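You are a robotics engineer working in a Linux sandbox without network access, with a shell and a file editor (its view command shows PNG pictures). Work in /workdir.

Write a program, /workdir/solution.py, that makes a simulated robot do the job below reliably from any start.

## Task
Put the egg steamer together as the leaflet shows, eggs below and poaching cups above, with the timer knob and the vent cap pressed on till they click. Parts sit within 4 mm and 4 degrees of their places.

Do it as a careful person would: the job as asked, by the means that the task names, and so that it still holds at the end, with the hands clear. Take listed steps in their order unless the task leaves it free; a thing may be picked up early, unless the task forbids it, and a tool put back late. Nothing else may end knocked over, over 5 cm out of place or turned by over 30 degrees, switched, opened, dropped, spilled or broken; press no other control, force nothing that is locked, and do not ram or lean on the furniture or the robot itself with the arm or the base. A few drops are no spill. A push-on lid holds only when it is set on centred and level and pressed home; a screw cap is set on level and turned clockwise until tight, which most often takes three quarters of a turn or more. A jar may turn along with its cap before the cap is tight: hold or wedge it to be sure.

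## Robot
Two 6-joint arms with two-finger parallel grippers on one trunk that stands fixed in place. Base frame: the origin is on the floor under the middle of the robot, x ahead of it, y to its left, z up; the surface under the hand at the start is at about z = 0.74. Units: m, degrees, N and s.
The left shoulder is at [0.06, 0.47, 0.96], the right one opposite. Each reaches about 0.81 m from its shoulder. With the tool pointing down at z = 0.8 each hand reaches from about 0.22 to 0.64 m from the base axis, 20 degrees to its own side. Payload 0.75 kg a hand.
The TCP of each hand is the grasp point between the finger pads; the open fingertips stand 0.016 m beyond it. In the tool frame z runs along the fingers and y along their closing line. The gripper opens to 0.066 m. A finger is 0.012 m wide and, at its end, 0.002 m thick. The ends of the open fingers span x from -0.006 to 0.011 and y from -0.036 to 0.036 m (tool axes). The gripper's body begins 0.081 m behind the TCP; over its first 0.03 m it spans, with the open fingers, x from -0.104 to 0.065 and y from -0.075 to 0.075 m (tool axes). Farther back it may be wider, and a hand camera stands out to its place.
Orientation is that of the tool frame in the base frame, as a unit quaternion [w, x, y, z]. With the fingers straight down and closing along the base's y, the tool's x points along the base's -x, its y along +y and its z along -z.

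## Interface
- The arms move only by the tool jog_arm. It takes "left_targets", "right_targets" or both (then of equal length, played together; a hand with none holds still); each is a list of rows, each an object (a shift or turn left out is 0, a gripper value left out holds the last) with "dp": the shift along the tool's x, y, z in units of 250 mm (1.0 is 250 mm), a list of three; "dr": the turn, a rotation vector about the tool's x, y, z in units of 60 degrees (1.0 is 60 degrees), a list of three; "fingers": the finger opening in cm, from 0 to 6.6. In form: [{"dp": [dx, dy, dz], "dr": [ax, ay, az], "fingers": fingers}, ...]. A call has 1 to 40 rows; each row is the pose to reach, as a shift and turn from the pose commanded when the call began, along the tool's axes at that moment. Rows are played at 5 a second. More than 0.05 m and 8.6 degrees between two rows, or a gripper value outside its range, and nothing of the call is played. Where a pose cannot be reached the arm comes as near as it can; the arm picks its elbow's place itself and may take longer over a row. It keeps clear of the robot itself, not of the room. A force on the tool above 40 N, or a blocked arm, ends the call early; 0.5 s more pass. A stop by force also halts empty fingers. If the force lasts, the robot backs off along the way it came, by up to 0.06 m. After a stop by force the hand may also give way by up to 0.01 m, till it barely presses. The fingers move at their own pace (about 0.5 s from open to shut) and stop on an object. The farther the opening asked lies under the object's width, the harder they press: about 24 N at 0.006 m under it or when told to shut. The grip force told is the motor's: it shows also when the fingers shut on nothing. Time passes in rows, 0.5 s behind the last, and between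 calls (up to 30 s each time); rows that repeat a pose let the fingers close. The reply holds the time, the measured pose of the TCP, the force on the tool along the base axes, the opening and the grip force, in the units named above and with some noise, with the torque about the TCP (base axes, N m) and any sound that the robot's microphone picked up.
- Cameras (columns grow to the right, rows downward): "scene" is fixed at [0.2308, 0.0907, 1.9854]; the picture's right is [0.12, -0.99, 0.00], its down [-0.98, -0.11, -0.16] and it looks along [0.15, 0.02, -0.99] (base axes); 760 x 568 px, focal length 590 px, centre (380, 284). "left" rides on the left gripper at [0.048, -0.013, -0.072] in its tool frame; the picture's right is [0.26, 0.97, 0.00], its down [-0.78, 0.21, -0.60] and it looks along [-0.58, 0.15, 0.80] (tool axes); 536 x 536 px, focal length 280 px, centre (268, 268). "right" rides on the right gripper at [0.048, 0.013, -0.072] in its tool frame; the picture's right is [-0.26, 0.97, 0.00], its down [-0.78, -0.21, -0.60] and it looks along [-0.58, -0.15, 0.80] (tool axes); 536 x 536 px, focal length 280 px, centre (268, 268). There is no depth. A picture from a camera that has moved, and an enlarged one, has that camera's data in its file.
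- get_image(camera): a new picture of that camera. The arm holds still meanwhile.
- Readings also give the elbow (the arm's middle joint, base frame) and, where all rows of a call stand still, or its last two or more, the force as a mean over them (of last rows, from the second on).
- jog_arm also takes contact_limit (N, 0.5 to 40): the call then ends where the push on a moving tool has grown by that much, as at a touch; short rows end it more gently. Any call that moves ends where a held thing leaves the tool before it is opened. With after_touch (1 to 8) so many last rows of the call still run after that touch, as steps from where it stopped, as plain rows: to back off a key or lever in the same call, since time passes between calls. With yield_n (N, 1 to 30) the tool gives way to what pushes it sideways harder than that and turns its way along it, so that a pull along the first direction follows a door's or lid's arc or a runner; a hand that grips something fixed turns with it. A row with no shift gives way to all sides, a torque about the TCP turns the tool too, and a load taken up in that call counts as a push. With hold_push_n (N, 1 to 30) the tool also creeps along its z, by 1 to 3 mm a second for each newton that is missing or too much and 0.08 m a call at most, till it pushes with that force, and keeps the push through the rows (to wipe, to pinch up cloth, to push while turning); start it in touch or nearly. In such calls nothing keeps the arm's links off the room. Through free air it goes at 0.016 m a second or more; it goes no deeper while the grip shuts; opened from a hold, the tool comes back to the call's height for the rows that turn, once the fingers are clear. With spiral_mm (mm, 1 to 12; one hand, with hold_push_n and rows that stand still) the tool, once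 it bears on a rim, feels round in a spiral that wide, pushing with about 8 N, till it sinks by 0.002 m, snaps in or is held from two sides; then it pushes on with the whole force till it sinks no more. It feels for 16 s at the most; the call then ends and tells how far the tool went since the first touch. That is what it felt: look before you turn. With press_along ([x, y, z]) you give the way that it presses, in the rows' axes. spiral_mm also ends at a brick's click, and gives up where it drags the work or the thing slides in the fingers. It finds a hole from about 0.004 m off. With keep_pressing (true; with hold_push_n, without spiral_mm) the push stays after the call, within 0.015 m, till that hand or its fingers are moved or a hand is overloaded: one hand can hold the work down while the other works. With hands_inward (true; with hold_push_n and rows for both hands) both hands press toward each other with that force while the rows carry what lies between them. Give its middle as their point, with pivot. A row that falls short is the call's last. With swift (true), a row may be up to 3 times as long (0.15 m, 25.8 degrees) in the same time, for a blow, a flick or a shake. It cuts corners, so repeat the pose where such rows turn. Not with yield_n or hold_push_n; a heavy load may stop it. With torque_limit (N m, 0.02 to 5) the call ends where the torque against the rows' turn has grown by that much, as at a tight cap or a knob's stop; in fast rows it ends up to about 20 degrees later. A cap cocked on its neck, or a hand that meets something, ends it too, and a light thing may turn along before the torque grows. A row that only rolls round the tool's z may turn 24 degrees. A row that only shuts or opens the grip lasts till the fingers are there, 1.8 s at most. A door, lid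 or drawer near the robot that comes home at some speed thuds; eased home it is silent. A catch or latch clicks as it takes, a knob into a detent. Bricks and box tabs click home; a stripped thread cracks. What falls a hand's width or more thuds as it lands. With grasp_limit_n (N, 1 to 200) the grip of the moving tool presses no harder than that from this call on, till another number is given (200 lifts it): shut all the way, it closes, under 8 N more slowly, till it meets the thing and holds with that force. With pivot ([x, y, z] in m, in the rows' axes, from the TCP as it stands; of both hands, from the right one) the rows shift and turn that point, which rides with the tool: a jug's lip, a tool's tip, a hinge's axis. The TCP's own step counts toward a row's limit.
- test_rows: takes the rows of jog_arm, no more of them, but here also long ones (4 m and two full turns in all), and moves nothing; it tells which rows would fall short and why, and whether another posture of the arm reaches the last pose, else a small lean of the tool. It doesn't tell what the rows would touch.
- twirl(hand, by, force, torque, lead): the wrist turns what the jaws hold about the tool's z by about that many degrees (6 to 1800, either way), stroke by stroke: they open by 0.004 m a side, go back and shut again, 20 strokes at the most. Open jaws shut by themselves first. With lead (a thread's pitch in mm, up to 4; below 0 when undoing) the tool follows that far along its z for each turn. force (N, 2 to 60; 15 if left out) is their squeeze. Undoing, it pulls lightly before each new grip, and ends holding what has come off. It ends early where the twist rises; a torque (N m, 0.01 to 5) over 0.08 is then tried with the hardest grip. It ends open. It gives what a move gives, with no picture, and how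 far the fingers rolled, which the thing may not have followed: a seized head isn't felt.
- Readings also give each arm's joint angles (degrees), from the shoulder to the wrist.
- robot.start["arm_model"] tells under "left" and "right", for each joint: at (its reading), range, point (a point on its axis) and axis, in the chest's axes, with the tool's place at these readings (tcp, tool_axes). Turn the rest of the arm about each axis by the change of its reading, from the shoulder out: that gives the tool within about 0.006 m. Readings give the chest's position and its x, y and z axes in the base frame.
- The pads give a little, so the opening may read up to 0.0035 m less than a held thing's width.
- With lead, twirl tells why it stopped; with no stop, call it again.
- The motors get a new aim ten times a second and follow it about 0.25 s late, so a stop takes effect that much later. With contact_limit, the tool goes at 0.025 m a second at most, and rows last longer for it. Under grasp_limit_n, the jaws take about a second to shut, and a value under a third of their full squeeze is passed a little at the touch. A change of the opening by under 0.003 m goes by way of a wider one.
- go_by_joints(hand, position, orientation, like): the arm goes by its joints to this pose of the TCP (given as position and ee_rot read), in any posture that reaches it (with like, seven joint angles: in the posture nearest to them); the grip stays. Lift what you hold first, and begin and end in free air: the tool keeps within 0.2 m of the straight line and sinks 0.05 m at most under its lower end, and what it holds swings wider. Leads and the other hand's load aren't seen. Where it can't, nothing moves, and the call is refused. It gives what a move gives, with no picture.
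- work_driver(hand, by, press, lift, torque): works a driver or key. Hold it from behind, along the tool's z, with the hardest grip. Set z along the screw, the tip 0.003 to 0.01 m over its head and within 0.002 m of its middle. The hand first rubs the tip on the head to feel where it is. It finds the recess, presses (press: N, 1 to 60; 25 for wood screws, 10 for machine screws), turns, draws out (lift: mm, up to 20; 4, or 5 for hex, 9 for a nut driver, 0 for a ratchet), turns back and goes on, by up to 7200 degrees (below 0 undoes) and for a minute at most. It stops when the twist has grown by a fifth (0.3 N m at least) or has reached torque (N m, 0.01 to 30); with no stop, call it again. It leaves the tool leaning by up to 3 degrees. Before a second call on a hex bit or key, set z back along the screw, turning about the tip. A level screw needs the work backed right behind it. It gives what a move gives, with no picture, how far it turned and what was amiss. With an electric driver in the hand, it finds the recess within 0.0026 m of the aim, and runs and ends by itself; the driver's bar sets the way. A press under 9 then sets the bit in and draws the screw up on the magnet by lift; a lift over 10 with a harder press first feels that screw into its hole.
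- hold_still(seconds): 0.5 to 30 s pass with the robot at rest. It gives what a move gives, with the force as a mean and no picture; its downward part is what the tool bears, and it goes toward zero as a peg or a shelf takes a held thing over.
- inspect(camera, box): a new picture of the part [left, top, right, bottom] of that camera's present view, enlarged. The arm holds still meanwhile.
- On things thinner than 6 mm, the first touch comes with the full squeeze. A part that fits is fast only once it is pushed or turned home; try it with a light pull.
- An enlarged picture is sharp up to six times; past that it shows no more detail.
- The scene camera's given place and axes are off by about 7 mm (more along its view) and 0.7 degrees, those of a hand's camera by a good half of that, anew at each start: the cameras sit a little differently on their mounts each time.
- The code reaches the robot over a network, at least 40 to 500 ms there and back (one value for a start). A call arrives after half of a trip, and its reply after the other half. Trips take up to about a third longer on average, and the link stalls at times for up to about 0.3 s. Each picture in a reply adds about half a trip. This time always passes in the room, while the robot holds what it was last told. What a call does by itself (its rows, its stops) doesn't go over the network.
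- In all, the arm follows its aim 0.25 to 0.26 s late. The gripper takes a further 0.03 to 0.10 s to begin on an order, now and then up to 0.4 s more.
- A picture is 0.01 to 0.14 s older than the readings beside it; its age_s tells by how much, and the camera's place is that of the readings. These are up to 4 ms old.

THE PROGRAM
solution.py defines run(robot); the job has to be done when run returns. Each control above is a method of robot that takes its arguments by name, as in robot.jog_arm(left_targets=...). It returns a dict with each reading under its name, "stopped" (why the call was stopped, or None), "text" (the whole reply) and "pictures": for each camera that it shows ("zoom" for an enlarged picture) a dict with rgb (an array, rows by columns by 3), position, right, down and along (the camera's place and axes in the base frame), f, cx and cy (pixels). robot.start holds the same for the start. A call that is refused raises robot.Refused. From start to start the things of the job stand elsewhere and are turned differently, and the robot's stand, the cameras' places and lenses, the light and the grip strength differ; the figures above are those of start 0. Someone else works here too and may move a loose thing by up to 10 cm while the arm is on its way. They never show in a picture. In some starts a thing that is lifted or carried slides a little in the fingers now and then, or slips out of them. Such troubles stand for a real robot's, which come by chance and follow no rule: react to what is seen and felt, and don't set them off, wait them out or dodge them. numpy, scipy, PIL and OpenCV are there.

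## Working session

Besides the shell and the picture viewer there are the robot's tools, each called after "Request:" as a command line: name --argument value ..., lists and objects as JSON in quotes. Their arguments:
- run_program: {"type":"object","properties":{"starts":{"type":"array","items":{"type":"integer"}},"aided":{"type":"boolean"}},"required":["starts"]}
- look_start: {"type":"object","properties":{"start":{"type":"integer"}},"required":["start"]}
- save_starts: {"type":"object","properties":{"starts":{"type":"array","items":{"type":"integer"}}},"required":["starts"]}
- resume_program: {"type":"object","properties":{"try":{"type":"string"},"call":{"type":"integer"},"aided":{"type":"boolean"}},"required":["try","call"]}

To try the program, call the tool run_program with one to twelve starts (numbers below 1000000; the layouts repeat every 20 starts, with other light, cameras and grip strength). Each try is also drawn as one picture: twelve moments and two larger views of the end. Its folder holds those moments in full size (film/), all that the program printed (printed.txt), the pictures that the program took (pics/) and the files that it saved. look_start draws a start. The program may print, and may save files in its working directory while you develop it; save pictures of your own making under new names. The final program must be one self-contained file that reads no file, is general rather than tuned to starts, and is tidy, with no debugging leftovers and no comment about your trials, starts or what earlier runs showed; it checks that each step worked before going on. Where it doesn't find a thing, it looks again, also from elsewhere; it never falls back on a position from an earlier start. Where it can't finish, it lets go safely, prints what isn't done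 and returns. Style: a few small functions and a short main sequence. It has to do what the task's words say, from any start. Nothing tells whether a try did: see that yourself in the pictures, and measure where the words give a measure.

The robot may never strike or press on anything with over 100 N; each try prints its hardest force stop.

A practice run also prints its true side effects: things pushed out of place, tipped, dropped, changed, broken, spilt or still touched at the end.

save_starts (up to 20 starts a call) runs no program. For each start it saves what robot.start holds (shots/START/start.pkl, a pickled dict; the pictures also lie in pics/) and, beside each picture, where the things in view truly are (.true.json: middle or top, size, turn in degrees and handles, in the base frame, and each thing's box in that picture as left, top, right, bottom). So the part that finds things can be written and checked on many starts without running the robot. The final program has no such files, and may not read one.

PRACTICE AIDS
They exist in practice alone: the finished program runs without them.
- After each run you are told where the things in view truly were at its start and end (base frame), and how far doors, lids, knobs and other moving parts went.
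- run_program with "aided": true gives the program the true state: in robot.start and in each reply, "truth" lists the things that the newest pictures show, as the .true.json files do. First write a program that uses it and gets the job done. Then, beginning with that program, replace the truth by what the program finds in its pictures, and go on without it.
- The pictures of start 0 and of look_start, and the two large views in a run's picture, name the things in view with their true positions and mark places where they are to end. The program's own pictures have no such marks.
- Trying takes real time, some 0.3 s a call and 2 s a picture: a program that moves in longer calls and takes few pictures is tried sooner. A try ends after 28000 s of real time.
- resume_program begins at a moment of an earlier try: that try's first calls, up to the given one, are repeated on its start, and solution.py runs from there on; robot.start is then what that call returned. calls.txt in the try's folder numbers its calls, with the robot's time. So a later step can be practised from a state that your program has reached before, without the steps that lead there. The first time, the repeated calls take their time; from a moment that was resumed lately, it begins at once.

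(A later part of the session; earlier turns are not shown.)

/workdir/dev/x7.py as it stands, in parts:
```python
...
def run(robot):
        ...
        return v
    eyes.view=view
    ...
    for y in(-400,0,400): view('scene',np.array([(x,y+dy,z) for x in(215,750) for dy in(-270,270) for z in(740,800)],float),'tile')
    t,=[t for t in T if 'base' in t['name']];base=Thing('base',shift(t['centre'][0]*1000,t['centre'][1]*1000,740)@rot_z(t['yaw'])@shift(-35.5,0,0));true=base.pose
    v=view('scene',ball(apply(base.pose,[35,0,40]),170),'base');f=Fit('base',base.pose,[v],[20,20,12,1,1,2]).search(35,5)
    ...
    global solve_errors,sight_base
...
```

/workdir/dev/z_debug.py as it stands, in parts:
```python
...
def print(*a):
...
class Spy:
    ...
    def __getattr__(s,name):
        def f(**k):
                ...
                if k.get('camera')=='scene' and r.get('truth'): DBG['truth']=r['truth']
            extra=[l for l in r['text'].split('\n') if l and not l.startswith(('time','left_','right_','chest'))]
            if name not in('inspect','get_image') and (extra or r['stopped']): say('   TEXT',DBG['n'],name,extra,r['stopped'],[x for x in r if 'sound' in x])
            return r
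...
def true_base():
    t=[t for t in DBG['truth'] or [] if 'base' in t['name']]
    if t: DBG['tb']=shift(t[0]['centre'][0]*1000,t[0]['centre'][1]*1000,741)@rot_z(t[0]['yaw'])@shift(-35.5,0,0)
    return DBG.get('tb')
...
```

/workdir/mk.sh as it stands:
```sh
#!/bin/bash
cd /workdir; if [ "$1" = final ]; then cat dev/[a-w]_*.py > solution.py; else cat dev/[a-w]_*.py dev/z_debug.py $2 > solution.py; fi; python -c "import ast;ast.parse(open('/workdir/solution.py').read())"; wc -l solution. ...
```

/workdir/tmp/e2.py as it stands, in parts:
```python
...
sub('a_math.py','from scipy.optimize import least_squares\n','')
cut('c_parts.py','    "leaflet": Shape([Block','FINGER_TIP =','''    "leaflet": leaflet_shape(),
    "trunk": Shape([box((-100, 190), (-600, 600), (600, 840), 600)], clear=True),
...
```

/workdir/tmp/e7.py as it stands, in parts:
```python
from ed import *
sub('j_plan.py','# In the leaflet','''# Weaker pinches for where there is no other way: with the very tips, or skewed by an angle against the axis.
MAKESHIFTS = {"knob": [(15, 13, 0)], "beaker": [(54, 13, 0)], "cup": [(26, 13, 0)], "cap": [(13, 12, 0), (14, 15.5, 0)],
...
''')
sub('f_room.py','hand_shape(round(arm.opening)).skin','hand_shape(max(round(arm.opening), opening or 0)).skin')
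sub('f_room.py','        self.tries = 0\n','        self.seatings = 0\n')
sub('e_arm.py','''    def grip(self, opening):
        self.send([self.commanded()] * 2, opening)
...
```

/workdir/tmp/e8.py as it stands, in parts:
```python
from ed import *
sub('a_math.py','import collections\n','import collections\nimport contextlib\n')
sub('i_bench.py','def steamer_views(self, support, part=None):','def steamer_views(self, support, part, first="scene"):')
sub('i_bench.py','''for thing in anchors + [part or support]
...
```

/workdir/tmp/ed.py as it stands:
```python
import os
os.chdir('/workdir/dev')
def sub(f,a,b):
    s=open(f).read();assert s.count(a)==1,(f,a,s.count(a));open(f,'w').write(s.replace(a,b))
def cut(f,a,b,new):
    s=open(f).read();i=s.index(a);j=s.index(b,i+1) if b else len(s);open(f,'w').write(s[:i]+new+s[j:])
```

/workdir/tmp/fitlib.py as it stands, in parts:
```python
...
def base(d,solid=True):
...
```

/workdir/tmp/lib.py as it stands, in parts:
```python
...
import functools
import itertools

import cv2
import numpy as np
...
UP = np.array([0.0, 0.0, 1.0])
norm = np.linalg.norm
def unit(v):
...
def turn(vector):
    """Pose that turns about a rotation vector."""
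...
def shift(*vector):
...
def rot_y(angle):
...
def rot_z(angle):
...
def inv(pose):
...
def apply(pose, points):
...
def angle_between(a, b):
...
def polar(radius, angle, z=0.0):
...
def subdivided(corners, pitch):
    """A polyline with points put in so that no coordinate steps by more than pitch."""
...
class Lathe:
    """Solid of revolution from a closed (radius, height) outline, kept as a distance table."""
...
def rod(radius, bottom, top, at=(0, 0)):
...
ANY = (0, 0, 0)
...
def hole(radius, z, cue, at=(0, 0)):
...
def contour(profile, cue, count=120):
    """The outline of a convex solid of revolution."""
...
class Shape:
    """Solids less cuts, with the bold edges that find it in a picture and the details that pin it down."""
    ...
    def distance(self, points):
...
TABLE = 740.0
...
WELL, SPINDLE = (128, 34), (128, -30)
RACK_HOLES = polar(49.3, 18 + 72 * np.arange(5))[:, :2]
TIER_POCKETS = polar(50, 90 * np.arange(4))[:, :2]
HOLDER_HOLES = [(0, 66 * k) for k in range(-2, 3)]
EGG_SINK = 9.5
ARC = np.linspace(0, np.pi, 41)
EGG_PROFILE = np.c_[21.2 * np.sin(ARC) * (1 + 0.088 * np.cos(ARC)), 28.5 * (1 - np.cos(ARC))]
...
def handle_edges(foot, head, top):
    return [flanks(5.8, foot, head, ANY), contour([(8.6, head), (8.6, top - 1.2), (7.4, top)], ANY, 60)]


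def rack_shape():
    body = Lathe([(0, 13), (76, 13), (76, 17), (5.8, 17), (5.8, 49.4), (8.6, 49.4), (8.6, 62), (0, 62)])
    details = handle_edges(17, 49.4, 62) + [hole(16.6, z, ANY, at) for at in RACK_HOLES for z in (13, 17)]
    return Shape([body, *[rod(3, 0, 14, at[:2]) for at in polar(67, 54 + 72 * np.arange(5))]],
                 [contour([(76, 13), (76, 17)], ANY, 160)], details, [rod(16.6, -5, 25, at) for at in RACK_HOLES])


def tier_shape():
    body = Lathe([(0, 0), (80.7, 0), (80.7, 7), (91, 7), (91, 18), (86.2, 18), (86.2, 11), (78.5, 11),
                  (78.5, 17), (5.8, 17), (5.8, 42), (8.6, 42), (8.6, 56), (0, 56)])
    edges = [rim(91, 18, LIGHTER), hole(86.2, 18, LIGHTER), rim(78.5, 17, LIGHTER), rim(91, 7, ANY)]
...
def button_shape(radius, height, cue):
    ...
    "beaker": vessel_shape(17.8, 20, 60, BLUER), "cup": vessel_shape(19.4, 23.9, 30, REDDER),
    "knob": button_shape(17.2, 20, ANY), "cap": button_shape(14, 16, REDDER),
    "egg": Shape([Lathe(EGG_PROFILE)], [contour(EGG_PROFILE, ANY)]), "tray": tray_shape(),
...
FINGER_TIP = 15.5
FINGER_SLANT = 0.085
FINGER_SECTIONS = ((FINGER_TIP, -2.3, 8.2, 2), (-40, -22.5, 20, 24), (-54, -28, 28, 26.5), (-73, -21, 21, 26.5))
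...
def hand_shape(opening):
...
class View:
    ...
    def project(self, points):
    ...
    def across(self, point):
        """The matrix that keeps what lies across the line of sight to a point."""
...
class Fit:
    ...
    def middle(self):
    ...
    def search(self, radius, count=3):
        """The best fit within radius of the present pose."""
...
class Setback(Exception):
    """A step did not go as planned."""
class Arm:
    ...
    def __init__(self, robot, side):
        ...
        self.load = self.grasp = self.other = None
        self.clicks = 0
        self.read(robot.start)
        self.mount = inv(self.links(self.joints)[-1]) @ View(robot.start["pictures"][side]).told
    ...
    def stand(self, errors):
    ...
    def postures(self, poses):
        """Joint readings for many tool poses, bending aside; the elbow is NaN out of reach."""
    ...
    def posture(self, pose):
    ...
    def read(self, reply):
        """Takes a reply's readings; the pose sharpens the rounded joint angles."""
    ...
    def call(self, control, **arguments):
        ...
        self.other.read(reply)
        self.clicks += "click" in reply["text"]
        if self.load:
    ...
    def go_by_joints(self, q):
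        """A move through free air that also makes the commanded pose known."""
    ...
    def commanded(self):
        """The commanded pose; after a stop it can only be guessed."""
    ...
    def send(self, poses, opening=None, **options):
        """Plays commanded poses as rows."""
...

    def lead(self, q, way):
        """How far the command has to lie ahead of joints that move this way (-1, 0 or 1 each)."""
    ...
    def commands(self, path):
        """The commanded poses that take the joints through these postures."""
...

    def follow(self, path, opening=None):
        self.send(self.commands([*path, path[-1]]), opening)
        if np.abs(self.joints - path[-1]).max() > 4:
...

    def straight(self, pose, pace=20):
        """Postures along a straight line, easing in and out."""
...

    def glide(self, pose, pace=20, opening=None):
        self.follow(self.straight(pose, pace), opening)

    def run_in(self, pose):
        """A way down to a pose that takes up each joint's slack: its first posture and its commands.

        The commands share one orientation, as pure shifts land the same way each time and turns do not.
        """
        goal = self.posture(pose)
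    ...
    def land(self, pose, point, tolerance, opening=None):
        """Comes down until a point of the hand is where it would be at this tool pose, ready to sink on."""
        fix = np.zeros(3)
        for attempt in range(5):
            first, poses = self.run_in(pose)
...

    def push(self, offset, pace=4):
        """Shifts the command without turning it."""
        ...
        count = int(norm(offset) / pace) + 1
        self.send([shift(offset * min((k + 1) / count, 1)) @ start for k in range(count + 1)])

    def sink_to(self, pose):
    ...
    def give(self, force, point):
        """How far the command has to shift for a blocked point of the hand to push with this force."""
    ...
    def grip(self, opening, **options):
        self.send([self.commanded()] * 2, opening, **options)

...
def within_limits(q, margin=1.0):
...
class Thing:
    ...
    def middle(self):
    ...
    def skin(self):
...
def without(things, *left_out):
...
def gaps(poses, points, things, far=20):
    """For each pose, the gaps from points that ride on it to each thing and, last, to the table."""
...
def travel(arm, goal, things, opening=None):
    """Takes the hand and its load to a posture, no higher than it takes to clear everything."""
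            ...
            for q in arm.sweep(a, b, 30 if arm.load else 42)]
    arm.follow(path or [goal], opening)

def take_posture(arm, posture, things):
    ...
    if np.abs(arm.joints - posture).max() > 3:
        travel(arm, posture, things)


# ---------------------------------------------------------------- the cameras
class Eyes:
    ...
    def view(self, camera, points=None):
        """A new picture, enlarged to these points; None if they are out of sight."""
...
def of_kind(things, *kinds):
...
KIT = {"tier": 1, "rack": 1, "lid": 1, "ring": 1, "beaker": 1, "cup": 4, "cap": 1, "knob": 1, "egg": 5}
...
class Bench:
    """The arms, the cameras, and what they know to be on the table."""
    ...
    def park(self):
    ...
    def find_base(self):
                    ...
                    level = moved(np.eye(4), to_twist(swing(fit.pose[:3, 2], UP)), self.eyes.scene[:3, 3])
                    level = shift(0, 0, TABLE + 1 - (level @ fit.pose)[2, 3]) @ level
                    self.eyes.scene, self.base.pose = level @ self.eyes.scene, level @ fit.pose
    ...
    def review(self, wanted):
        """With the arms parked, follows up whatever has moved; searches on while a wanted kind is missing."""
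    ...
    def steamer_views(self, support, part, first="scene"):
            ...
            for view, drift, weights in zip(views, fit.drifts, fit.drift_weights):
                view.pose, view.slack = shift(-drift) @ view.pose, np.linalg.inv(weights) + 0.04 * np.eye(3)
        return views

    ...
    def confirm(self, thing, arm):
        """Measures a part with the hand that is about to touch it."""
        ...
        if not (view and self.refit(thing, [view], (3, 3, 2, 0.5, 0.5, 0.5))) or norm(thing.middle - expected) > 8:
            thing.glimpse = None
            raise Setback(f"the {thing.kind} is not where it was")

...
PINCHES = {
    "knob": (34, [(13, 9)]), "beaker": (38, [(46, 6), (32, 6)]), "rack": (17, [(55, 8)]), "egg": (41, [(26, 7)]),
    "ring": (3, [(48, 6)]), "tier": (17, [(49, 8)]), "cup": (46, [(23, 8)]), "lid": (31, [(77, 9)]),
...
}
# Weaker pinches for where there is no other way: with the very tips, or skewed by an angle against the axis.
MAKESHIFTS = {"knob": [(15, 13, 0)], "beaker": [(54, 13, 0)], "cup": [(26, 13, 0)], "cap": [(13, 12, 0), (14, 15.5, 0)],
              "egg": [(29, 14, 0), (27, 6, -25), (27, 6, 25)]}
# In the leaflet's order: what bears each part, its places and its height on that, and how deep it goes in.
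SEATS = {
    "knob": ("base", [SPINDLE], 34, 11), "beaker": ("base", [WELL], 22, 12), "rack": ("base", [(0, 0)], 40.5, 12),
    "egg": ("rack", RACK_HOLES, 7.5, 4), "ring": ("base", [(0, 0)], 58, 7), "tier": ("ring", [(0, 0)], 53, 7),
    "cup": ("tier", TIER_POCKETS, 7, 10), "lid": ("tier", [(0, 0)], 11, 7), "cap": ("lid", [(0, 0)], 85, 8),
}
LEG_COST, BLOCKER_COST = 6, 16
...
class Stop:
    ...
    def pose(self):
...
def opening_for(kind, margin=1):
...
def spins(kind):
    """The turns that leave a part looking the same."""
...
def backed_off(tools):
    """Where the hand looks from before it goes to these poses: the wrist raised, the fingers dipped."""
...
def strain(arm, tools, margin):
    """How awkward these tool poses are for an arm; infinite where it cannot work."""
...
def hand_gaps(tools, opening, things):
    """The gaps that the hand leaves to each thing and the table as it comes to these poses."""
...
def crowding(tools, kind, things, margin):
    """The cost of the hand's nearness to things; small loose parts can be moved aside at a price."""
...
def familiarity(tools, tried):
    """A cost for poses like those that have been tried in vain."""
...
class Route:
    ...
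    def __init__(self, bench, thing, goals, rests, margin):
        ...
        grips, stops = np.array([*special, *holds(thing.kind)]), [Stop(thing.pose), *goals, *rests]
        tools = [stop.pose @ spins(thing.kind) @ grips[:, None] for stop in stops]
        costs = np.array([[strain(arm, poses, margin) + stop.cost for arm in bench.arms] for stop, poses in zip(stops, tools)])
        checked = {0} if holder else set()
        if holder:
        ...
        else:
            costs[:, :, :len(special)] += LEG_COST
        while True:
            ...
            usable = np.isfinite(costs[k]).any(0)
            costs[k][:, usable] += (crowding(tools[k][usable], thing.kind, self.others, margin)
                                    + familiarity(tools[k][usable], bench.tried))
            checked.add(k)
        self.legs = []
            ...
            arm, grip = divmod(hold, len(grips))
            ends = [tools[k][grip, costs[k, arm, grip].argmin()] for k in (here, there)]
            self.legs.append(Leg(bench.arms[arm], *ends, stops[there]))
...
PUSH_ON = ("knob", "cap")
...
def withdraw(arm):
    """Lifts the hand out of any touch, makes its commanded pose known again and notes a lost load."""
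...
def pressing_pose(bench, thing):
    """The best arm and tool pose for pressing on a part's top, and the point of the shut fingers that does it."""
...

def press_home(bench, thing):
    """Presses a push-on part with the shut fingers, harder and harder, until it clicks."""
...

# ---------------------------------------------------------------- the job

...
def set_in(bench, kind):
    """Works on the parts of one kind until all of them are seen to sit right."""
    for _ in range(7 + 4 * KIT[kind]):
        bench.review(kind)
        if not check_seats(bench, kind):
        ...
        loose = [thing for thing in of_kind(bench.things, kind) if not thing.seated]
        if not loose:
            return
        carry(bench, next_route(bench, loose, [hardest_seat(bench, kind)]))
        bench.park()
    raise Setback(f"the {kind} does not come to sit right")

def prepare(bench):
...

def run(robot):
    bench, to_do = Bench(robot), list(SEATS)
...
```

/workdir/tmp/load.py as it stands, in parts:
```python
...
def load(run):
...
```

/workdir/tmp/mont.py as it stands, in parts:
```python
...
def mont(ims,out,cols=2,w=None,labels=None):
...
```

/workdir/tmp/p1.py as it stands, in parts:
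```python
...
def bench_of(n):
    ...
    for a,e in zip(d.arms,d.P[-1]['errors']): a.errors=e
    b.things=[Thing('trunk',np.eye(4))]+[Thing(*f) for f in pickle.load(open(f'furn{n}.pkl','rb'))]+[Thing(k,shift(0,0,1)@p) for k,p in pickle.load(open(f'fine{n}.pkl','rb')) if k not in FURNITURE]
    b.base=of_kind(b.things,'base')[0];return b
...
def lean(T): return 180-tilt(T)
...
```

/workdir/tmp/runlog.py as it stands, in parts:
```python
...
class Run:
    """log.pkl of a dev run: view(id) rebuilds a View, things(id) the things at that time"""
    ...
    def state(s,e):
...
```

```bash
cd /workdir/tmp; python - <<'EOF'
from ed import *
# parts
sub('c_parts.py','polar(49.3, 18','polar(50, 18')
sub('c_parts.py','EGG_SINK = 9.5','EGG_SINK = 9')
sub('c_parts.py','contour([(8.6, head), (8.6, top - 1.2), (7.4, top)], ANY, 60)','contour([(8.8, head), (8.8, top - 1.2), (7.6, top)], ANY, 60)')
cut('c_parts.py','def rack_shape','def tier_shape','''def rack_shape():
    body = Lathe([(0, 12), (76, 12), (76, 16), (5.8, 16), (5.8, 48.8), (8.8, 48.8), (8.8, 61.7), (0, 61.7)])
    details = handle_edges(16, 48.8, 61.7) + [hole(16.8, z, ANY, at) for at in RACK_HOLES for z in (12.2, 16)]
    return Shape([body, *[rod(3, 0, 13, at[:2]) for at in polar(67, 54 + 72 * np.arange(5))]],
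                 [contour([(76, 12.2), (76, 16)], ANY, 160)], details, [rod(16.8, -5, 25, at) for at in RACK_HOLES])


''')
sub('c_parts.py','(5.8, 42), (8.6, 42), (8.6, 56)','(5.8, 42), (8.8, 42), (8.8, 56)')
sub('c_parts.py','button_shape(17.2, 20, ANY)','button_shape(17.9, 20.2, ANY)')
s=open('c_parts.py').read().replace('16.6','16.8');open('c_parts.py','w').write(s)
# arm
sub('e_arm.py','        self.clicks = 0\n','        self.clicked = False\n')
sub('e_arm.py','self.clicks += "click" in reply["text"]','self.clicked |= bool(re.search("heard:.*(snap|click)", reply["text"]))')
sub('a_math.py','import itertools\n','import itertools\nimport re\n')
sub('e_arm.py','''    def lead(self, q, way):''','''    def ease(self, poses, opening=None, **options):
        """Plays rows that give way to a hard push; they also land more exactly than plain ones."""
        self.send(poses, opening, yield_n=30, **options)

    def lead(self, q, way):''')
sub('e_arm.py','''    def follow(self, path, opening=None):
        self.send(self.commands([*path, path[-1]]), opening)''','''    def follow(self, path, play, opening=None):
        play(self.commands([*path, path[-1]]), opening)''')
sub('e_arm.py','''    def glide(self, pose, pace=20, opening=None):
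        self.follow(self.straight(pose, pace), opening)''','''    def glide(self, pose, pace):
        self.follow(self.straight(pose, pace), self.ease)''')
sub('e_arm.py','def straight(self, pose, pace=20):','def straight(self, pose, pace):')
sub('f_room.py','arm.follow(path or [goal], opening)','arm.follow(path or [goal], arm.send, opening)')
sub('f_room.py','''        travel(arm, posture, things)
''','''        travel(arm, posture, things)
        arm.go_by_joints(posture)
''')
sub('e_arm.py','''slack: its first posture and its commands.

        The commands share one orientation, as pure shifts land the same way each time and turns do not.
        """''','''slack: its first posture and its commands."""''')
cut('e_arm.py','        fix = np.zeros(3)\n','    def push','''        trim = np.zeros(3)
        for attempt in range(7):
            first, poses = self.run_in(pose)
            self.ease(self.commands(self.straight(self.tool(first), 12)) + poses, opening)
            miss = apply(self.tool(), point) - apply(pose, point)
            if norm(miss * [1, 1, 0.3]) < tolerance * (1 + 0.25 * attempt):
                return
            miss *= 0.7 if attempt else 1
            trim += miss
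            self.command = shift(miss) @ self.commanded()
            if norm(trim * [1, 1, 0.5]) > 7:
                break
        raise Setback("the hand does not settle")

''')
sub('e_arm.py','self.send([shift(offset * min','self.ease([shift(offset * min')
sub('e_arm.py','self.send([self.commanded()] * 2, opening, **options)','self.ease([self.commanded()] * 2, opening, **options)')
# bench
sub('i_bench.py','TABLE + 1 - (level','TABLE - (level')
sub('i_bench.py','''                view.pose, view.slack = shift(-drift) @ view.pose, np.linalg.inv(weights) + 0.04 * np.eye(3)
''','''                view.pose = shift(-view.across(fit.middle) @ drift) @ view.pose
                view.slack = np.linalg.inv(weights) + 0.04 * np.eye(3)
''')
# plan
sub('j_plan.py','''"knob": (34, [(13, 9)]), "beaker": (38, [(46, 6), (32, 6)]), "rack": (17, [(55, 8)]), "egg": (41, [(26, 7)]),''','''"knob": (35, [(13, 9)]), "beaker": (38, [(46, 6), (32, 6)]), "rack": (17, [(55, 8)]), "egg": (41, [(26, 7)]),''')
sub('j_plan.py','''"egg": [(29, 14, 0), (27, 6, -25), (27, 6, 25)]}''','''"egg": [(height, depth, skew) for height, depth in ((27, 7), (29, 14)) for skew in (-25, -12, 0, 12, 25)]}''')
sub('j_plan.py','[(0, 0)], 40.5, 12)','[(0, 0)], 40, 12)')
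sub('j_plan.py','''        tools = [stop.pose @ spins(thing.kind) @ grips[:, None] for stop in stops]
        costs = np.array([[strain(arm, poses, margin) + stop.cost for arm in bench.arms] for stop, poses in zip(stops, tools)])
''','''        spun = spins(thing.kind) @ grips[:, None]
        costs = np.array([[strain(arm, stop.pose @ spun, margin) + stop.cost for arm in bench.arms] for stop in stops])
''')
sub('j_plan.py','''            costs[k][:, usable] += (crowding(tools[k][usable], thing.kind, self.others, margin)
                                    + familiarity(tools[k][usable], bench.tried))
''','''            tools = stops[k].pose @ spun[usable]
            costs[k][:, usable] += crowding(tools, thing.kind, self.others, margin) + familiarity(tools, bench.tried)
''')
sub('j_plan.py','ends = [tools[k][grip, costs','ends = [stops[k].pose @ spun[grip, costs')
# act
sub('k_act.py','''    thing.glimpse = None
    overlap''','''    thing.glimpse, arm.clicked, arm.other.clicked = None, False, False
    overlap''')
cut('k_act.py','def press_home','# ---------------------------------------------------------------- the job','''def press(bench, thing):
    """Presses a push-on part with the shut fingers, harder and harder, until it clicks."""
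    arm, tool, tip = pressing_pose(bench, thing)
    hold = inv(thing.pose) @ tool
    try:
        travel(arm, arm.posture(backed_off(tool)), bench.things, opening_for(thing.kind))
        bench.confirm(thing, arm)
        arm.land(shift(0, 0, 6) @ thing.pose @ hold, tip, 0.7, opening=0)
        arm.sink_to(thing.pose @ hold)
        touching = arm.commanded()
        for _ in range(4):
            if not arm.clicked:
                arm.push(arm.give(-8 * UP, tip))
        arm.push((touching - arm.commanded())[:3, 3], 8)
    except Setback as setback:
        print("Setback:", setback)
    withdraw(arm)
    bench.park()


def press_home(bench, kind):
    """Tells whether the push-on part has clicked, after pressing it if need be."""
    for attempt in range(4):
        if any(arm.clicked for arm in bench.arms):
            return True
        if attempt < 3:
            press(bench, of_kind(bench.things, kind)[0])
            set_in(bench, kind)
    return False


''')
cut('k_act.py','def run(robot)',None,'''def let_go(bench):
    """Lowers what a hand still holds until it bears on something, opens the fingers and parks."""
    for arm in bench.arms:
        if arm.load:
            drop, arm.load = TABLE - arm.load.skin[:, 2].min() - 10, None
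            with contextlib.suppress(Setback):
                arm.send([shift(0, 0, drop) @ arm.commanded()], contact_limit=10)
            with contextlib.suppress(Setback):
                arm.grip(arm.opening + 12)
        withdraw(arm)
    with contextlib.suppress(Setback):
        bench.park()


def run(robot):
    bench, to_do = Bench(robot), list(SEATS)
    try:
        prepare(bench)
        for kind in SEATS:
            set_in(bench, kind)
            if kind not in PUSH_ON or press_home(bench, kind):
                to_do.remove(kind)
    except Setback as setback:
        print("Stopping:", setback)
        let_go(bench)
    print(f"Not done: {', '.join(to_do)}." if to_do else "The steamer is assembled.")
''')
sub('z_debug.py',"and not l.startswith(('time','left_','right_','chest'))]","and not l.startswith(('time','left_','right_','chest')) and 'joints allow a turn' not in l]")
sub('z_debug.py',",r['stopped'],[x for x in r if 'sound' in x])",",r['stopped'])")
sub('z_debug.py',"*1000,741)","*1000,740)")
sub('../tmp/p1.py',"shift(0,0,1)@p","p")
EOF
grep -n "tried" ../dev/[a-w]_*.py; cat ../dev/[a-w]_*.py > lib.py; NOCAT=1 python p1.py 30 26
```

```text
../dev/d_vision.py:209:            tried = best_of([best.branch(best.pose @ moved(np.eye(4), np.r_[0, 0, 0, jolt] * sign, pivot)).refine(12, 6, 4, 2)
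../dev/d_vision.py:211:            if tried.score < best.score + 0.01:
../dev/d_vision.py:213:            best = tried
../dev/i_bench.py:19:        self.tried = []  # tool poses that did not get the present part seated
../dev/j_plan.py:98:def familiarity(tools, tried):
../dev/j_plan.py:99:    """A cost for poses like those that have been tried in vain."""
../dev/j_plan.py:100:    return sum(3 * np.exp(-(((tools - pose)[..., :3, :] / [0.7, 0.7, 0.7, 25]) ** 2).sum((-1, -2))) for pose in tried)
../dev/j_plan.py:145:            costs[k][:, usable] += crowding(tools, thing.kind, self.others, margin) + familiarity(tools, bench.tried)
../dev/k_act.py:20:    bench.tried.append(leg.first)
../dev/k_act.py:62:    bench.tried.append(leg.last)
30 15 19  knob: r0/0=1 beaker: r9/9=1 rack: l15/15=2 egg: l14/29=2 r21/21=2 l12/11=1 r5/21=2 FAIL there is no way to move the egg
   egg at [655.  37. 740.] tilt 1 head -45: left 0 right 0
   egg at [469.  56. 788.] tilt 0 head -84: left 766 best gap 8.4 rack leans -66,-63,-60,-57,-54,-51,-48,-45,-42,-39,-36,-33,-30,-27,-24,-21,-18,-15,-12,-9,-6,-3,0,3,6,9,12,15,18,21,24,27,30,33,36,39,42,45,48,51,54,57,60,63 right 256 best gap 5.8 egg leans -66,-63,-60,-57,-54,-51,-48,-45,-42,-39,-36,-33,-30,-27,-24,33,36,39,42,45,48,51,54,57,60,63
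 ring: l3/4=1 tier: r32/32=3 cup: l0/29=3 r20/21=2 l11/11=2 l8/8=2 lid: r36/36=3 cap: r36/36=9
26 21 43  knob: r0/0=1 beaker: r0/0=0 rack: l0/0> r36/36=3 egg: r41/42=5 r48/57=22(m0.6) r46/60=14 r44/63=11 l50/51>(m0.6) r15/15=1 ring: [cup]l8/9> l7/8> r24/24=2 tier: r31/32=3 cup: r18/42=4 r27/45=4 r23/24=3 l3/3> r18/18=2 lid: r35/36=3 cap: r35/36=16(m0.6)
```

```bash
cd /workdir/tmp; cat > p3.py <<'EOF'
from p1 import *
b=bench_of(30);t=max(of_kind(b.things,'egg'),key=lambda t:t.middle[0]);oth=without(b.things,*of_kind(b.things,'egg','beaker','knob','rack'));names=[x.kind for x in oth]+['T']
for a in b.arms:
  print(a.side,norm((t.middle-a.stand(a.errors)[:3,3])[:2]).round(),a.errors[:6])
  for depth in (7,14):
    s=''
    for skew in range(-60,61,10):
        H=np.array([rot_z(sp)@shift(0,0,28)@turn([skew,0,0])@rot_y(l)@shift(-2.4,0,-depth) for sp in range(0,360,4) for l in range(90,271,3)]);T=t.pose@H
        q=a.postures(T);u=within_limits(q,.3)
        if not u.any(): continue
        g=gaps(T[u],hand_shape(46+abs(skew)//5).skin,oth);i=g.min(1).argmax();s+=' %d:%.0f%s(l%.0f)'%(skew,g[i].min(),names[g[i].argmin()][:2],lean(T[u][i]))
    print('  ',depth,s)
EOF
NOCAT=1 python p3.py
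```

```text
left 744.0 [-1.3 -0.2  0.1  3.2 -2.7  0.4]
   7  -60:-3ba(l59) -50:-6ba(l54) -40:-16ba(l56) -30:-15ba(l56) -20:-13ba(l55) -10:-12ba(l53) 0:-9ba(l65) 10:-9ba(l56) 20:-14ba(l55) 30:-16ba(l56) 40:-16ba(l56) 50:-8ba(l54) 60:-4ba(l59)
   14  -60:-1ba(l59) -50:-1ba(l51) -40:-2ba(l49) -30:-5ba(l53) -20:-5ba(l52) -10:-6ba(l62) 0:-6ba(l62) 10:-6ba(l53) 20:-8ba(l50) 30:-9ba(l49) 40:-2ba(l47) 50:2ba(l53) 60:1T(l59)
right 788.0 [-0.7 -0.  -0.1  1.5 -0.1 -0.7]
   7 
   14 
```

```bash
cd /workdir/tmp; python - <<'EOF'
from ed import *
sub('j_plan.py','''"egg": [(height, depth, skew) for height, depth in ((27, 7), (29, 14)) for skew in (-25, -12, 0, 12, 25)]}''','''"egg": [(27, 6, -25), (27, 6, 25), (29, 14, 0), (35, 11, 0), (40, 10, 0)]}''')
sub('j_plan.py','''# Weaker pinches for where there is no other way: with the very tips, or skewed by an angle against the axis.''','''# Ever weaker pinches for where there is no other way: skewed by an angle against the axis, or with the very tips.''')
sub('j_plan.py','costs[:, :, :len(special)] += LEG_COST','costs[:, :, :len(special)] += LEG_COST * np.linspace(1, 2, len(special))[:, None]')
sub('k_act.py','''    for _ in range(7 + 4 * KIT[kind]):
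        bench.review(kind)''','''    fewest = np.inf
    for _ in range(7 + 4 * KIT[kind]):
        bench.review(kind)''')
sub('k_act.py','''        if not loose:
            return
''','''        if not loose:
            return
        if len(loose) < fewest:
            fewest, bench.tried = len(loose), []
''')
EOF
cat ../dev/[a-w]_*.py > lib.py; NOCAT=1 python p1.py 30 26 | cut -c1-400; cd ..; ./mk.sh dev
```

```text
30 15 16  knob: r0/0=1 beaker: r9/9=1 rack: l15/15=2 egg: l14/29=2 r21/21=2 l12/11=1 r5/21=2 FAIL there is no way to move the egg
   egg at [655.  37. 740.] tilt 1 head -45: left 0 right 0
   egg at [469.  56. 788.] tilt 0 head -84: left 766 best gap 8.4 rack leans -66,-63,-60,-57,-54,-51,-48,-45,-42,-39,-36,-33,-30,-27,-24,-21,-18,-15,-12,-9,-6,-3,0,3,6,9,12,15,18,21,24,27,30,33,36,39,42,45,48,51,54,57,60,63 right 256 best gap 5.8 egg leans -66,-63,-60,-57,-54,-51,-48,-45,-42,-39,-36,-33,-30,-27,-24,33,36,39,42,45,48,51,54,57,60,63
 ring: l3/4=1 tier: r32/32=3 cup: l0/29=3 r20/21=2 l11/11=2 l8/8=2 lid: r36/36=3 cap: r36/36=9
26 21 36  knob: r0/0=1 beaker: r0/0=0 rack: l0/0> r36/36=3 egg: r41/42=5 r45/60=26(m0.6) r46/60=14 r44/63=11 l50/51>(m0.6) r15/15=1 ring: [cup]l8/9> l7/8> r24/24=2 tier: r31/32=3 cup: r18/42=4 r27/45=4 r23/24=3 l3/3> r18/18=2 lid: r35/36=3 cap: r35/36=19(m0.6)
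1925 solution.py
```

```bash
cd /workdir/tmp; cat > p3.py <<'EOF'
from p1 import *
b=bench_of(30);t=max(of_kind(b.things,'egg'),key=lambda t:t.middle[0]);oth=without(b.things,*of_kind(b.things,'egg','beaker','knob','rack'));names=[x.kind for x in oth]+['T'];a=b.arms[0]
for h,depth in ((29,14),(35,11),(35,14),(40,10),(40,14)):
    H=np.array([rot_z(sp)@shift(0,0,h)@rot_y(l)@shift(-2.4,0,-depth) for sp in range(0,360,9) for l in range(90,271,3)]);T=t.pose@H
    for u in (within_limits(a.postures(T),.3),np.isfinite(strain(a,T,.3))):
        g=gaps(T[u],hand_shape(46).skin,oth);G=hand_gaps(T[u],46,oth);i=g.min(1).argmax();j=G.min(1).argmax();print(h,depth,u.sum(),'%.1f %s l%.0f'%(g[i].min(),names[g[i].argmin()],lean(T[u][i])),a.postures(T[u][i]),'%.1f %s'%(G[j].min(),names[G[j].argmin()]))
        P=hand_shape(46).skin;d=b.base.shape.distance(apply(inv(b.base.pose)@T[u][i],P));print('      ',P[d.argmin()])
EOF
NOCAT=1 python p3.py
```

```text
29 14 46 -6.0 base l56 [-30.1  68.8  45.1 -55.5  21.4  60.5] -6.0 base
       [ 12.1 -44.2 -33.1]
29 14 44 -6.0 base l56 [-30.1  68.8  45.1 -55.5  21.4  60.5] -6.0 base
       [ 12.1 -44.2 -33.1]
35 11 47 -6.2 base l53 [ -30.3   69.5   41.8  -43.    24.9 -132. ] -6.2 base
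       [-13.6  44.2 -33.1]
35 11 43 -6.2 base l53 [ -30.3   69.5   41.8  -43.    24.9 -132. ] -6.2 base
       [-13.6  44.2 -33.1]
35 14 53 -4.4 base l50 [-33.   68.3  41.2 -15.5  24.   14.9] -4.4 base
       [ 18.5 -38.5 -33.1]
35 14 48 -4.4 base l50 [-33.   68.3  41.2 -15.5  24.   14.9] -4.4 base
       [ 18.5 -38.5 -33.1]
40 10 51 -2.2 base l50 [-33.   69.2  39.  -14.7  25.4  14.1] -2.2 base
       [ 18.5 -38.5 -33.1]
40 10 45 -2.2 base l50 [-33.   69.2  39.  -14.7  25.4  14.1] -2.2 base
       [ 18.5 -38.5 -33.1]
40 14 58 -1.8 base l50 [-30.5  69.7  37.4 -32.7  30.4  37.6] -1.8 base
       [ 18.5 -38.5 -33.1]
40 14 52 -1.8 base l50 [-30.5  69.7  37.4 -32.7  30.4  37.6] -1.8 base
       [ 18.5 -38.5 -33.1]
```

```bash
cd /workdir/tmp; cat > k5.py <<'EOF'
from runlog import *
R=Run('013_start30');ims=[]
for i in (87,114,126,138):
    b=R.state(i);v=R.view(i);a=[a for a in b.arms if a.load][0];im=np.uint8(255*(np.clip(v.rgb-8,0,255)/255)**.55)[:,:,::-1].copy()
    c=v.project(apply(a.tool(),[0,0,-28]));S=2.2
    M=np.array([[S,0,350-S*c[0]],[0,S,350-S*c[1]]]);im=cv2.warpAffine(im,M,(700,700),flags=cv2.INTER_CUBIC)
    for side in(-1,1):
        for xi in (1,2):
            for outer in (0,1):
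                P=[(s[xi],side*(a.opening/2+(s[3] if outer else FINGER_SLANT*(FINGER_TIP-s[0]))),s[0]) for s in FINGER_SECTIONS]
                cv2.polylines(im,[np.int32(v.project(apply(a.tool(),P))*S+M[:,2])],False,(0,255,0) if outer else (255,128,0),1,cv2.LINE_AA)
    cv2.imwrite(f'a{i}.png',im);ims.append(f'a{i}.png')
os.system('rm -f m.png; python mont.py m.png 2 600 '+' '.join(ims))
EOF
NOCAT=1 python k5.py
```

```text
(no output)
```

View /workdir/tmp/m.png

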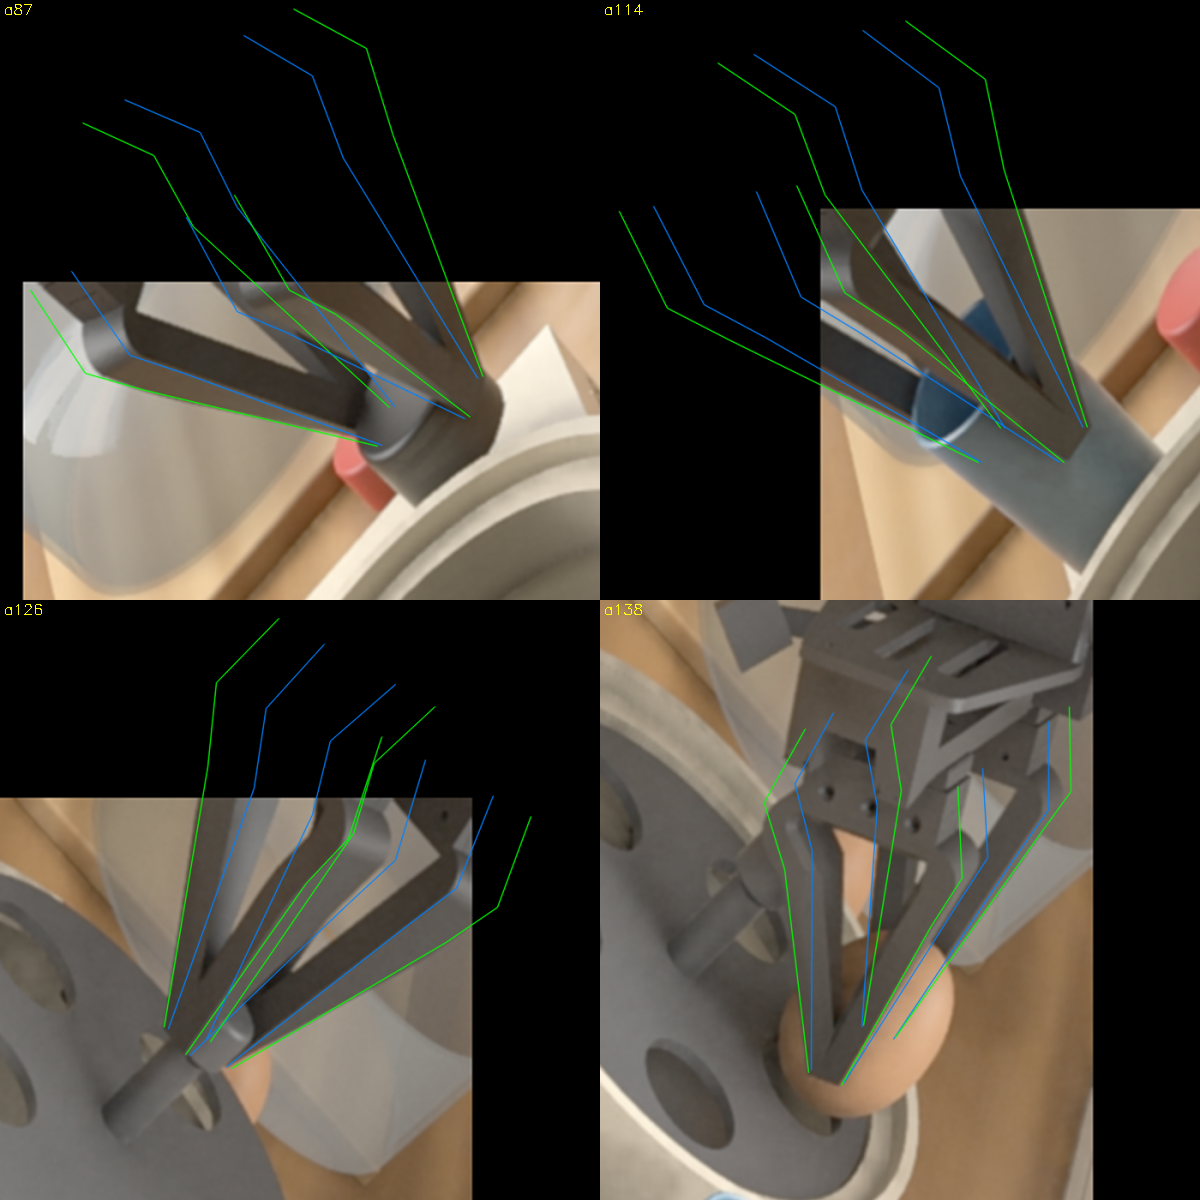

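```bash
cd /workdir/tmp; cat > p3.py <<'EOF'
from p1 import *
b=bench_of(30);t=max(of_kind(b.things,'egg'),key=lambda t:t.middle[0]);oth=without(b.things,*of_kind(b.things,'egg','beaker','knob','rack'));names=[x.kind for x in oth]+['T'];a=b.arms[0]
pr=subdivided(EGG_PROFILE,.6);C=polar(pr[:,:1],np.arange(0,360,2),pr[:,1:]).reshape(-1,3);tg=np.gradient(pr,axis=0);N=unit(polar(tg[:,1:],np.arange(0,360,2),-tg[:,:1]).reshape(-1,3))
def quality(H):
    P=apply(inv(H),C);n=N@H[:3,:3];back=15.5-P[:,2];k=(back>0)&(P[:,0]>-2.3-.36*back)&(P[:,0]<8.2+.21*back);P,n,back=P[k],n[k],back[k]
    i=(P[:,1]-.085*back).argmax();j=(-P[:,1]-.085*back).argmax();return max(angle_between(P[i]-P[j],n[i]),angle_between(P[j]-P[i],n[j])),P[i,1]-P[j,1]-.085*(back[i]+back[j])
for h,depth in ((29,14),(32,15),(35,11),(35,15),(40,11),(40,15),(43,12)):
    s=''
    for skew in (0,10,20,30,40,50):
        H=np.array([rot_z(sp)@shift(0,0,h)@turn([sk,0,0])@rot_y(l)@shift(-2.4,0,-depth) for sk in(skew,-skew) for sp in range(0,360,9) for l in range(90,271,3)]);T=t.pose@H
        u=within_limits(a.postures(T),.3);w=quality(H[u][0])[1];g=gaps(T[u],hand_shape(round(w)+5).skin,oth);i=g.min(1).argmax();s+=' | %d: %4.1f a%2.0f w%.0f'%(skew,g[i].min(),*quality(H[u][i]))
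    print(h,depth,s)
EOF
NOCAT=1 python p3.py
```

```text
29 14  | 0: -6.0 a 2 w42 | 10: -5.2 a 5 w43 | 20: -4.6 a11 w44 | 30: -6.6 a17 w46 | 40: -3.2 a21 w48 | 50:  4.9 a20 w50
32 15  | 0: -5.4 a 7 w42 | 10: -1.8 a10 w43 | 20: -3.8 a16 w44 | 30: -3.6 a20 w45 | 40:  3.2 a24 w47 | 50:  6.0 a24 w50
35 11  | 0: -6.0 a 5 w42 | 10: -4.0 a 8 w43 | 20: -4.8 a14 w44 | 30: -2.6 a20 w45 | 40: -2.4 a21 w48 | 50:  6.0 a19 w50
35 15  | 0: -2.0 a11 w41 | 10: -2.4 a15 w42 | 20: -2.6 a20 w43 | 30: -2.1 a23 w45 | 40:  6.2 a26 w47 | 50:  6.1 a26 w49
40 11  | 0: -2.5 a10 w41 | 10: -2.6 a15 w42 | 20: -4.2 a19 w43 | 30: -2.2 a23 w44 | 40:  2.2 a26 w47 | 50:  7.1 a25 w50
40 15  | 0: -1.4 a18 w39 | 10: -1.2 a21 w40 | 20:  0.2 a24 w41 | 30: -0.2 a29 w43 | 40:  8.6 a32 w45 | 50: 11.2 a30 w48
43 12  | 0: -1.8 a15 w39 | 10: -1.6 a20 w40 | 20: -2.8 a24 w41 | 30:  0.6 a26 w43 | 40:  9.2 a30 w45 | 50:  9.2 a27 w49
```

Request:
run_program --starts '[22,24,25,27]' --aided true

```text
start 22: the program ran to its end; ended at 2588 s after 1396 calls; force stops 0; side effects: none; picture: runs/018_start22/film.png
truly, at the start (base frame, m): steamer base middle [0.53, -0.005, 0.772], turned -90.0 degrees; egg rack middle [0.338, 0.428, 0.781], turned -23.0 degrees; brown egg middle [0.424, 0.187, 0.766], turned 116.0 degrees; brown egg middle [0.298, -0.029, 0.778], turned 157.0 degrees; brown egg middle [0.327, -0.185, 0.778], turned -169.0 degrees; brown egg middle [0.433, 0.283, 0.778], turned 170.0 degrees; brown egg middle [0.406, -0.235, 0.76], turned -180.0 degrees; steam ring middle [0.557, 0.458, 0.78], turned -99.0 degrees; poaching tier middle [0.357, -0.361, 0.778], turned -90.0 degrees; poaching cup middle [0.611, 0.305, 0.765], turned -39.0 degrees; poaching cup middle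 [0.328, 0.253, 0.765], turned -142.0 degrees; poaching cup middle [0.304, 0.049, 0.765], turned -90.0 degrees; poaching cup middle [0.552, 0.179, 0.755], turned -25.0 degrees; domed lid middle [0.558, -0.407, 0.796], turned 96.0 degrees; water beaker middle [0.273, -0.113, 0.78], turned 35.0 degrees; vent cap middle [0.578, -0.172, 0.748], turned -162.0 degrees
truly, at the end (base frame, m): steamer base middle [0.53, -0.005, 0.772], turned -90.0 degrees; egg rack middle [0.531, 0.029, 0.811], turned -162.0 degrees; brown egg middle [0.582, 0.029, 0.814], turned -130.0 degrees; brown egg middle [0.546, -0.018, 0.814], turned 139.0 degrees; brown egg middle [0.491, 0.0, 0.814], turned 121.0 degrees; brown egg middle [0.548, 0.077, 0.814], turned 22.0 degrees; brown egg middle [0.491, 0.059, 0.814], turned -140.0 degrees; steam ring middle [0.532, 0.03, 0.828], turned -84.0 degrees; poaching tier middle [0.534, 0.03, 0.879], turned 90.0 degrees; poaching cup middle [0.304, -0.145, 0.771], turned 116.0 degrees; poaching cup middle [0.306, -0.033, 0.771], turned -112.0 degrees; poaching cup middle [0.339, 0.425, 0.765], turned -7.0 degrees; poaching cup middle [0.439, -0.299, 0.765], turned -90.0 degrees; domed lid middle [0.558, -0.407, 0.796], turned 96.0 degrees; water beaker middle [0.565, -0.097, 0.792], turned 36.0 degrees; vent cap middle [0.578, -0.172, 0.748], turned -162.0 degrees
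Stopping: the cup does not come to sit right
Not done: cup, lid, cap.

start 24: the program ran to its end; ended at 2384 s after 1234 calls; force stops 0; side effects: none; picture: runs/018_start24/film.png
truly, at the start (base frame, m): steamer base middle [0.573, -0.056, 0.772], turned -88.0 degrees; egg rack middle [0.375, 0.385, 0.781], turned 23.0 degrees; brown egg middle [0.37, 0.226, 0.778], turned -13.0 degrees; brown egg middle [0.579, 0.181, 0.768], turned -88.0 degrees; brown egg middle [0.642, 0.157, 0.76], turned 24.0 degrees; brown egg middle [0.422, -0.043, 0.781], turned -90.0 degrees; brown egg middle [0.422, -0.109, 0.781], turned -90.0 degrees; steam ring middle [0.599, 0.393, 0.78], turned 77.0 degrees; poaching tier middle [0.4, -0.448, 0.778], turned -162.0 degrees; poaching cup middle [0.306, 0.057, 0.761], turned -7.0 degrees; poaching cup middle [0.473, 0.201, 0.76], turned 88.0 degrees; poaching cup middle [0.478, -0.236, 0.755], turned -137.0 degrees; poaching cup middle [0.354, -0.079, 0.765], turned -90.0 degrees; domed lid middle [0.613, -0.38, 0.796], turned -90.0 degrees; water beaker middle [0.348, -0.167, 0.78], turned 143.0 degrees; vent cap middle [0.584, -0.236, 0.748], turned -170.0 degrees
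truly, at the end (base frame, m): steamer base middle [0.573, -0.056, 0.772], turned -88.0 degrees; egg rack middle [0.573, -0.019, 0.811], turned -161.0 degrees; brown egg middle [0.532, 0.01, 0.814], turned -140.0 degrees; brown egg middle [0.587, 0.028, 0.814], turned -58.0 degrees; brown egg middle [0.532, -0.049, 0.815], turned -34.0 degrees; brown egg middle [0.588, -0.067, 0.815], turned -119.0 degrees; brown egg middle [0.622, -0.019, 0.814], turned 149.0 degrees; steam ring middle [0.572, -0.019, 0.828], turned 106.0 degrees; poaching tier middle [0.573, -0.017, 0.879], turned 93.0 degrees; poaching cup middle [0.476, 0.288, 0.771], turned -178.0 degrees; poaching cup middle [0.473, 0.201, 0.76], turned 88.0 degrees; poaching cup middle [0.356, 0.047, 0.771], turned -141.0 degrees; poaching cup middle [0.553, 0.155, 0.761], turned 30.0 degrees; domed lid middle [0.613, -0.38, 0.796], turned -90.0 degrees; water beaker middle [0.612, -0.146, 0.792], turned 92.0 degrees; vent cap middle [0.584, -0.236, 0.748], turned -170.0 degrees
Stopping: the cup does not come to sit right
Not done: cup, lid, cap.

start 25: the program ran to its end; ended at 2310 s after 1262 calls; force stops 0; side effects: none; picture: runs/018_start25/film.png
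truly, at the start (base frame, m): steamer base middle [0.58, 0.045, 0.772], turned -90.0 degrees; egg rack middle [0.395, 0.437, 0.781], turned 5.0 degrees; brown egg middle [0.46, 0.293, 0.761], turned 73.0 degrees; brown egg middle [0.642, 0.255, 0.76], turned -100.0 degrees; brown egg middle [0.405, 0.125, 0.781], turned -89.0 degrees; brown egg middle [0.627, -0.155, 0.76], turned -159.0 degrees; brown egg middle [0.408, -0.007, 0.781], turned -89.0 degrees; steam ring middle [0.613, 0.42, 0.78], turned -90.0 degrees; poaching tier middle [0.417, -0.28, 0.778], turned -90.0 degrees; poaching cup middle [0.36, 0.309, 0.764], turned 41.0 degrees; poaching cup middle [0.336, 0.178, 0.765], turned -89.0 degrees; poaching cup middle [0.338, 0.1, 0.765], turned -89.0 degrees; poaching cup middle [0.32, 0.014, 0.765], turned 34.0 degrees; domed lid middle [0.613, -0.28, 0.796], turned -90.0 degrees; water beaker middle [0.311, -0.056, 0.78], turned 10.0 degrees; vent cap middle [0.518, -0.137, 0.748], turned -48.0 degrees
truly, at the end (base frame, m): steamer base middle [0.58, 0.045, 0.772], turned -90.0 degrees; egg rack middle [0.58, 0.082, 0.811], turned -89.0 degrees; brown egg middle [0.595, 0.13, 0.814], turned 176.0 degrees; brown egg middle [0.54, 0.052, 0.815], turned 92.0 degrees; brown egg middle [0.63, 0.083, 0.814], turned -174.0 degrees; brown egg middle [0.596, 0.034, 0.814], turned 122.0 degrees; steam ring middle [0.582, 0.081, 0.828], turned -63.0 degrees; poaching tier middle [0.584, 0.08, 0.879], turned 91.0 degrees; poaching cup middle [0.36, 0.31, 0.764], turned 40.0 degrees; poaching cup middle [0.435, 0.368, 0.765], turned 76.0 degrees; poaching cup middle [0.337, 0.1, 0.765], turned -89.0 degrees; poaching cup middle [0.397, -0.275, 0.765],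 turned 9.0 degrees; domed lid middle [0.613, -0.28, 0.796], turned -90.0 degrees; water beaker middle [0.614, -0.047, 0.792], turned -124.0 degrees; vent cap middle [0.518, -0.137, 0.748], turned -48.0 degrees; timer knob middle [0.55, -0.048, 0.784], turned -112.0 degrees
Stopping: the cup cannot be set down
Not done: cup, lid, cap.

start 27: the program ran to its end; ended at 2545 s after 1320 calls; force stops 0; side effects: none; picture: runs/018_start27/film.png
truly, at the start (base frame, m): steamer base middle [0.58, -0.055, 0.772], turned -90.0 degrees; egg rack middle [0.392, 0.418, 0.778], turned -4.0 degrees; brown egg middle [0.554, 0.122, 0.76], turned -77.0 degrees; brown egg middle [0.408, -0.2, 0.77], turned 77.0 degrees; brown egg middle [0.453, 0.266, 0.778], turned 38.0 degrees; brown egg middle [0.422, -0.043, 0.781], turned -90.0 degrees; brown egg middle [0.624, -0.277, 0.761], turned 10.0 degrees; steam ring middle [0.613, 0.32, 0.78], turned -90.0 degrees; poaching tier middle [0.424, -0.42, 0.778], turned -95.0 degrees; poaching cup middle [0.49, 0.151, 0.755], turned 159.0 degrees; poaching cup middle [0.323, 0.246, 0.765], turned 108.0 degrees; poaching cup middle [0.344, 0.145, 0.765], turned -119.0 degrees; poaching cup middle [0.351, 0.012, 0.765], turned -11.0 degrees; domed lid middle [0.641, -0.474, 0.795], turned 175.0 degrees; water beaker middle [0.383, -0.245, 0.78], turned -101.0 degrees; vent cap middle [0.499, -0.225, 0.748], turned -42.0 degrees
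truly, at the end (base frame, m): steamer base middle [0.58, -0.055, 0.772], turned -90.0 degrees; egg rack middle [0.58, -0.018, 0.811], turned -162.0 degrees; brown egg middle [0.54, 0.012, 0.814], turned 58.0 degrees; brown egg middle [0.63, -0.018, 0.814], turned -59.0 degrees; brown egg middle [0.54, -0.047, 0.815], turned -43.0 degrees; brown egg middle [0.596, 0.03, 0.814], turned -49.0 degrees; brown egg middle [0.595, -0.066, 0.814], turned 103.0 degrees; steam ring middle [0.582, -0.019, 0.828], turned -171.0 degrees; poaching tier middle [0.583, -0.017, 0.879], turned -180.0 degrees; poaching cup middle [0.49, 0.151, 0.755], turned 159.0 degrees; poaching cup middle [0.323, 0.246, 0.765], turned 108.0 degrees; poaching cup middle [0.555, -0.328, 0.765], turned -89.0 degrees; poaching cup middle [0.423, 0.024, 0.777], turned -108.0 degrees; domed lid middle [0.641, -0.474, 0.795], turned 175.0 degrees; water beaker middle [0.615, -0.147, 0.792], turned -164.0 degrees; vent cap middle [0.499, -0.225, 0.748], turned -42.0 degrees
Stopping: the cup does not come to sit right
Not done: cup, lid, cap.
```

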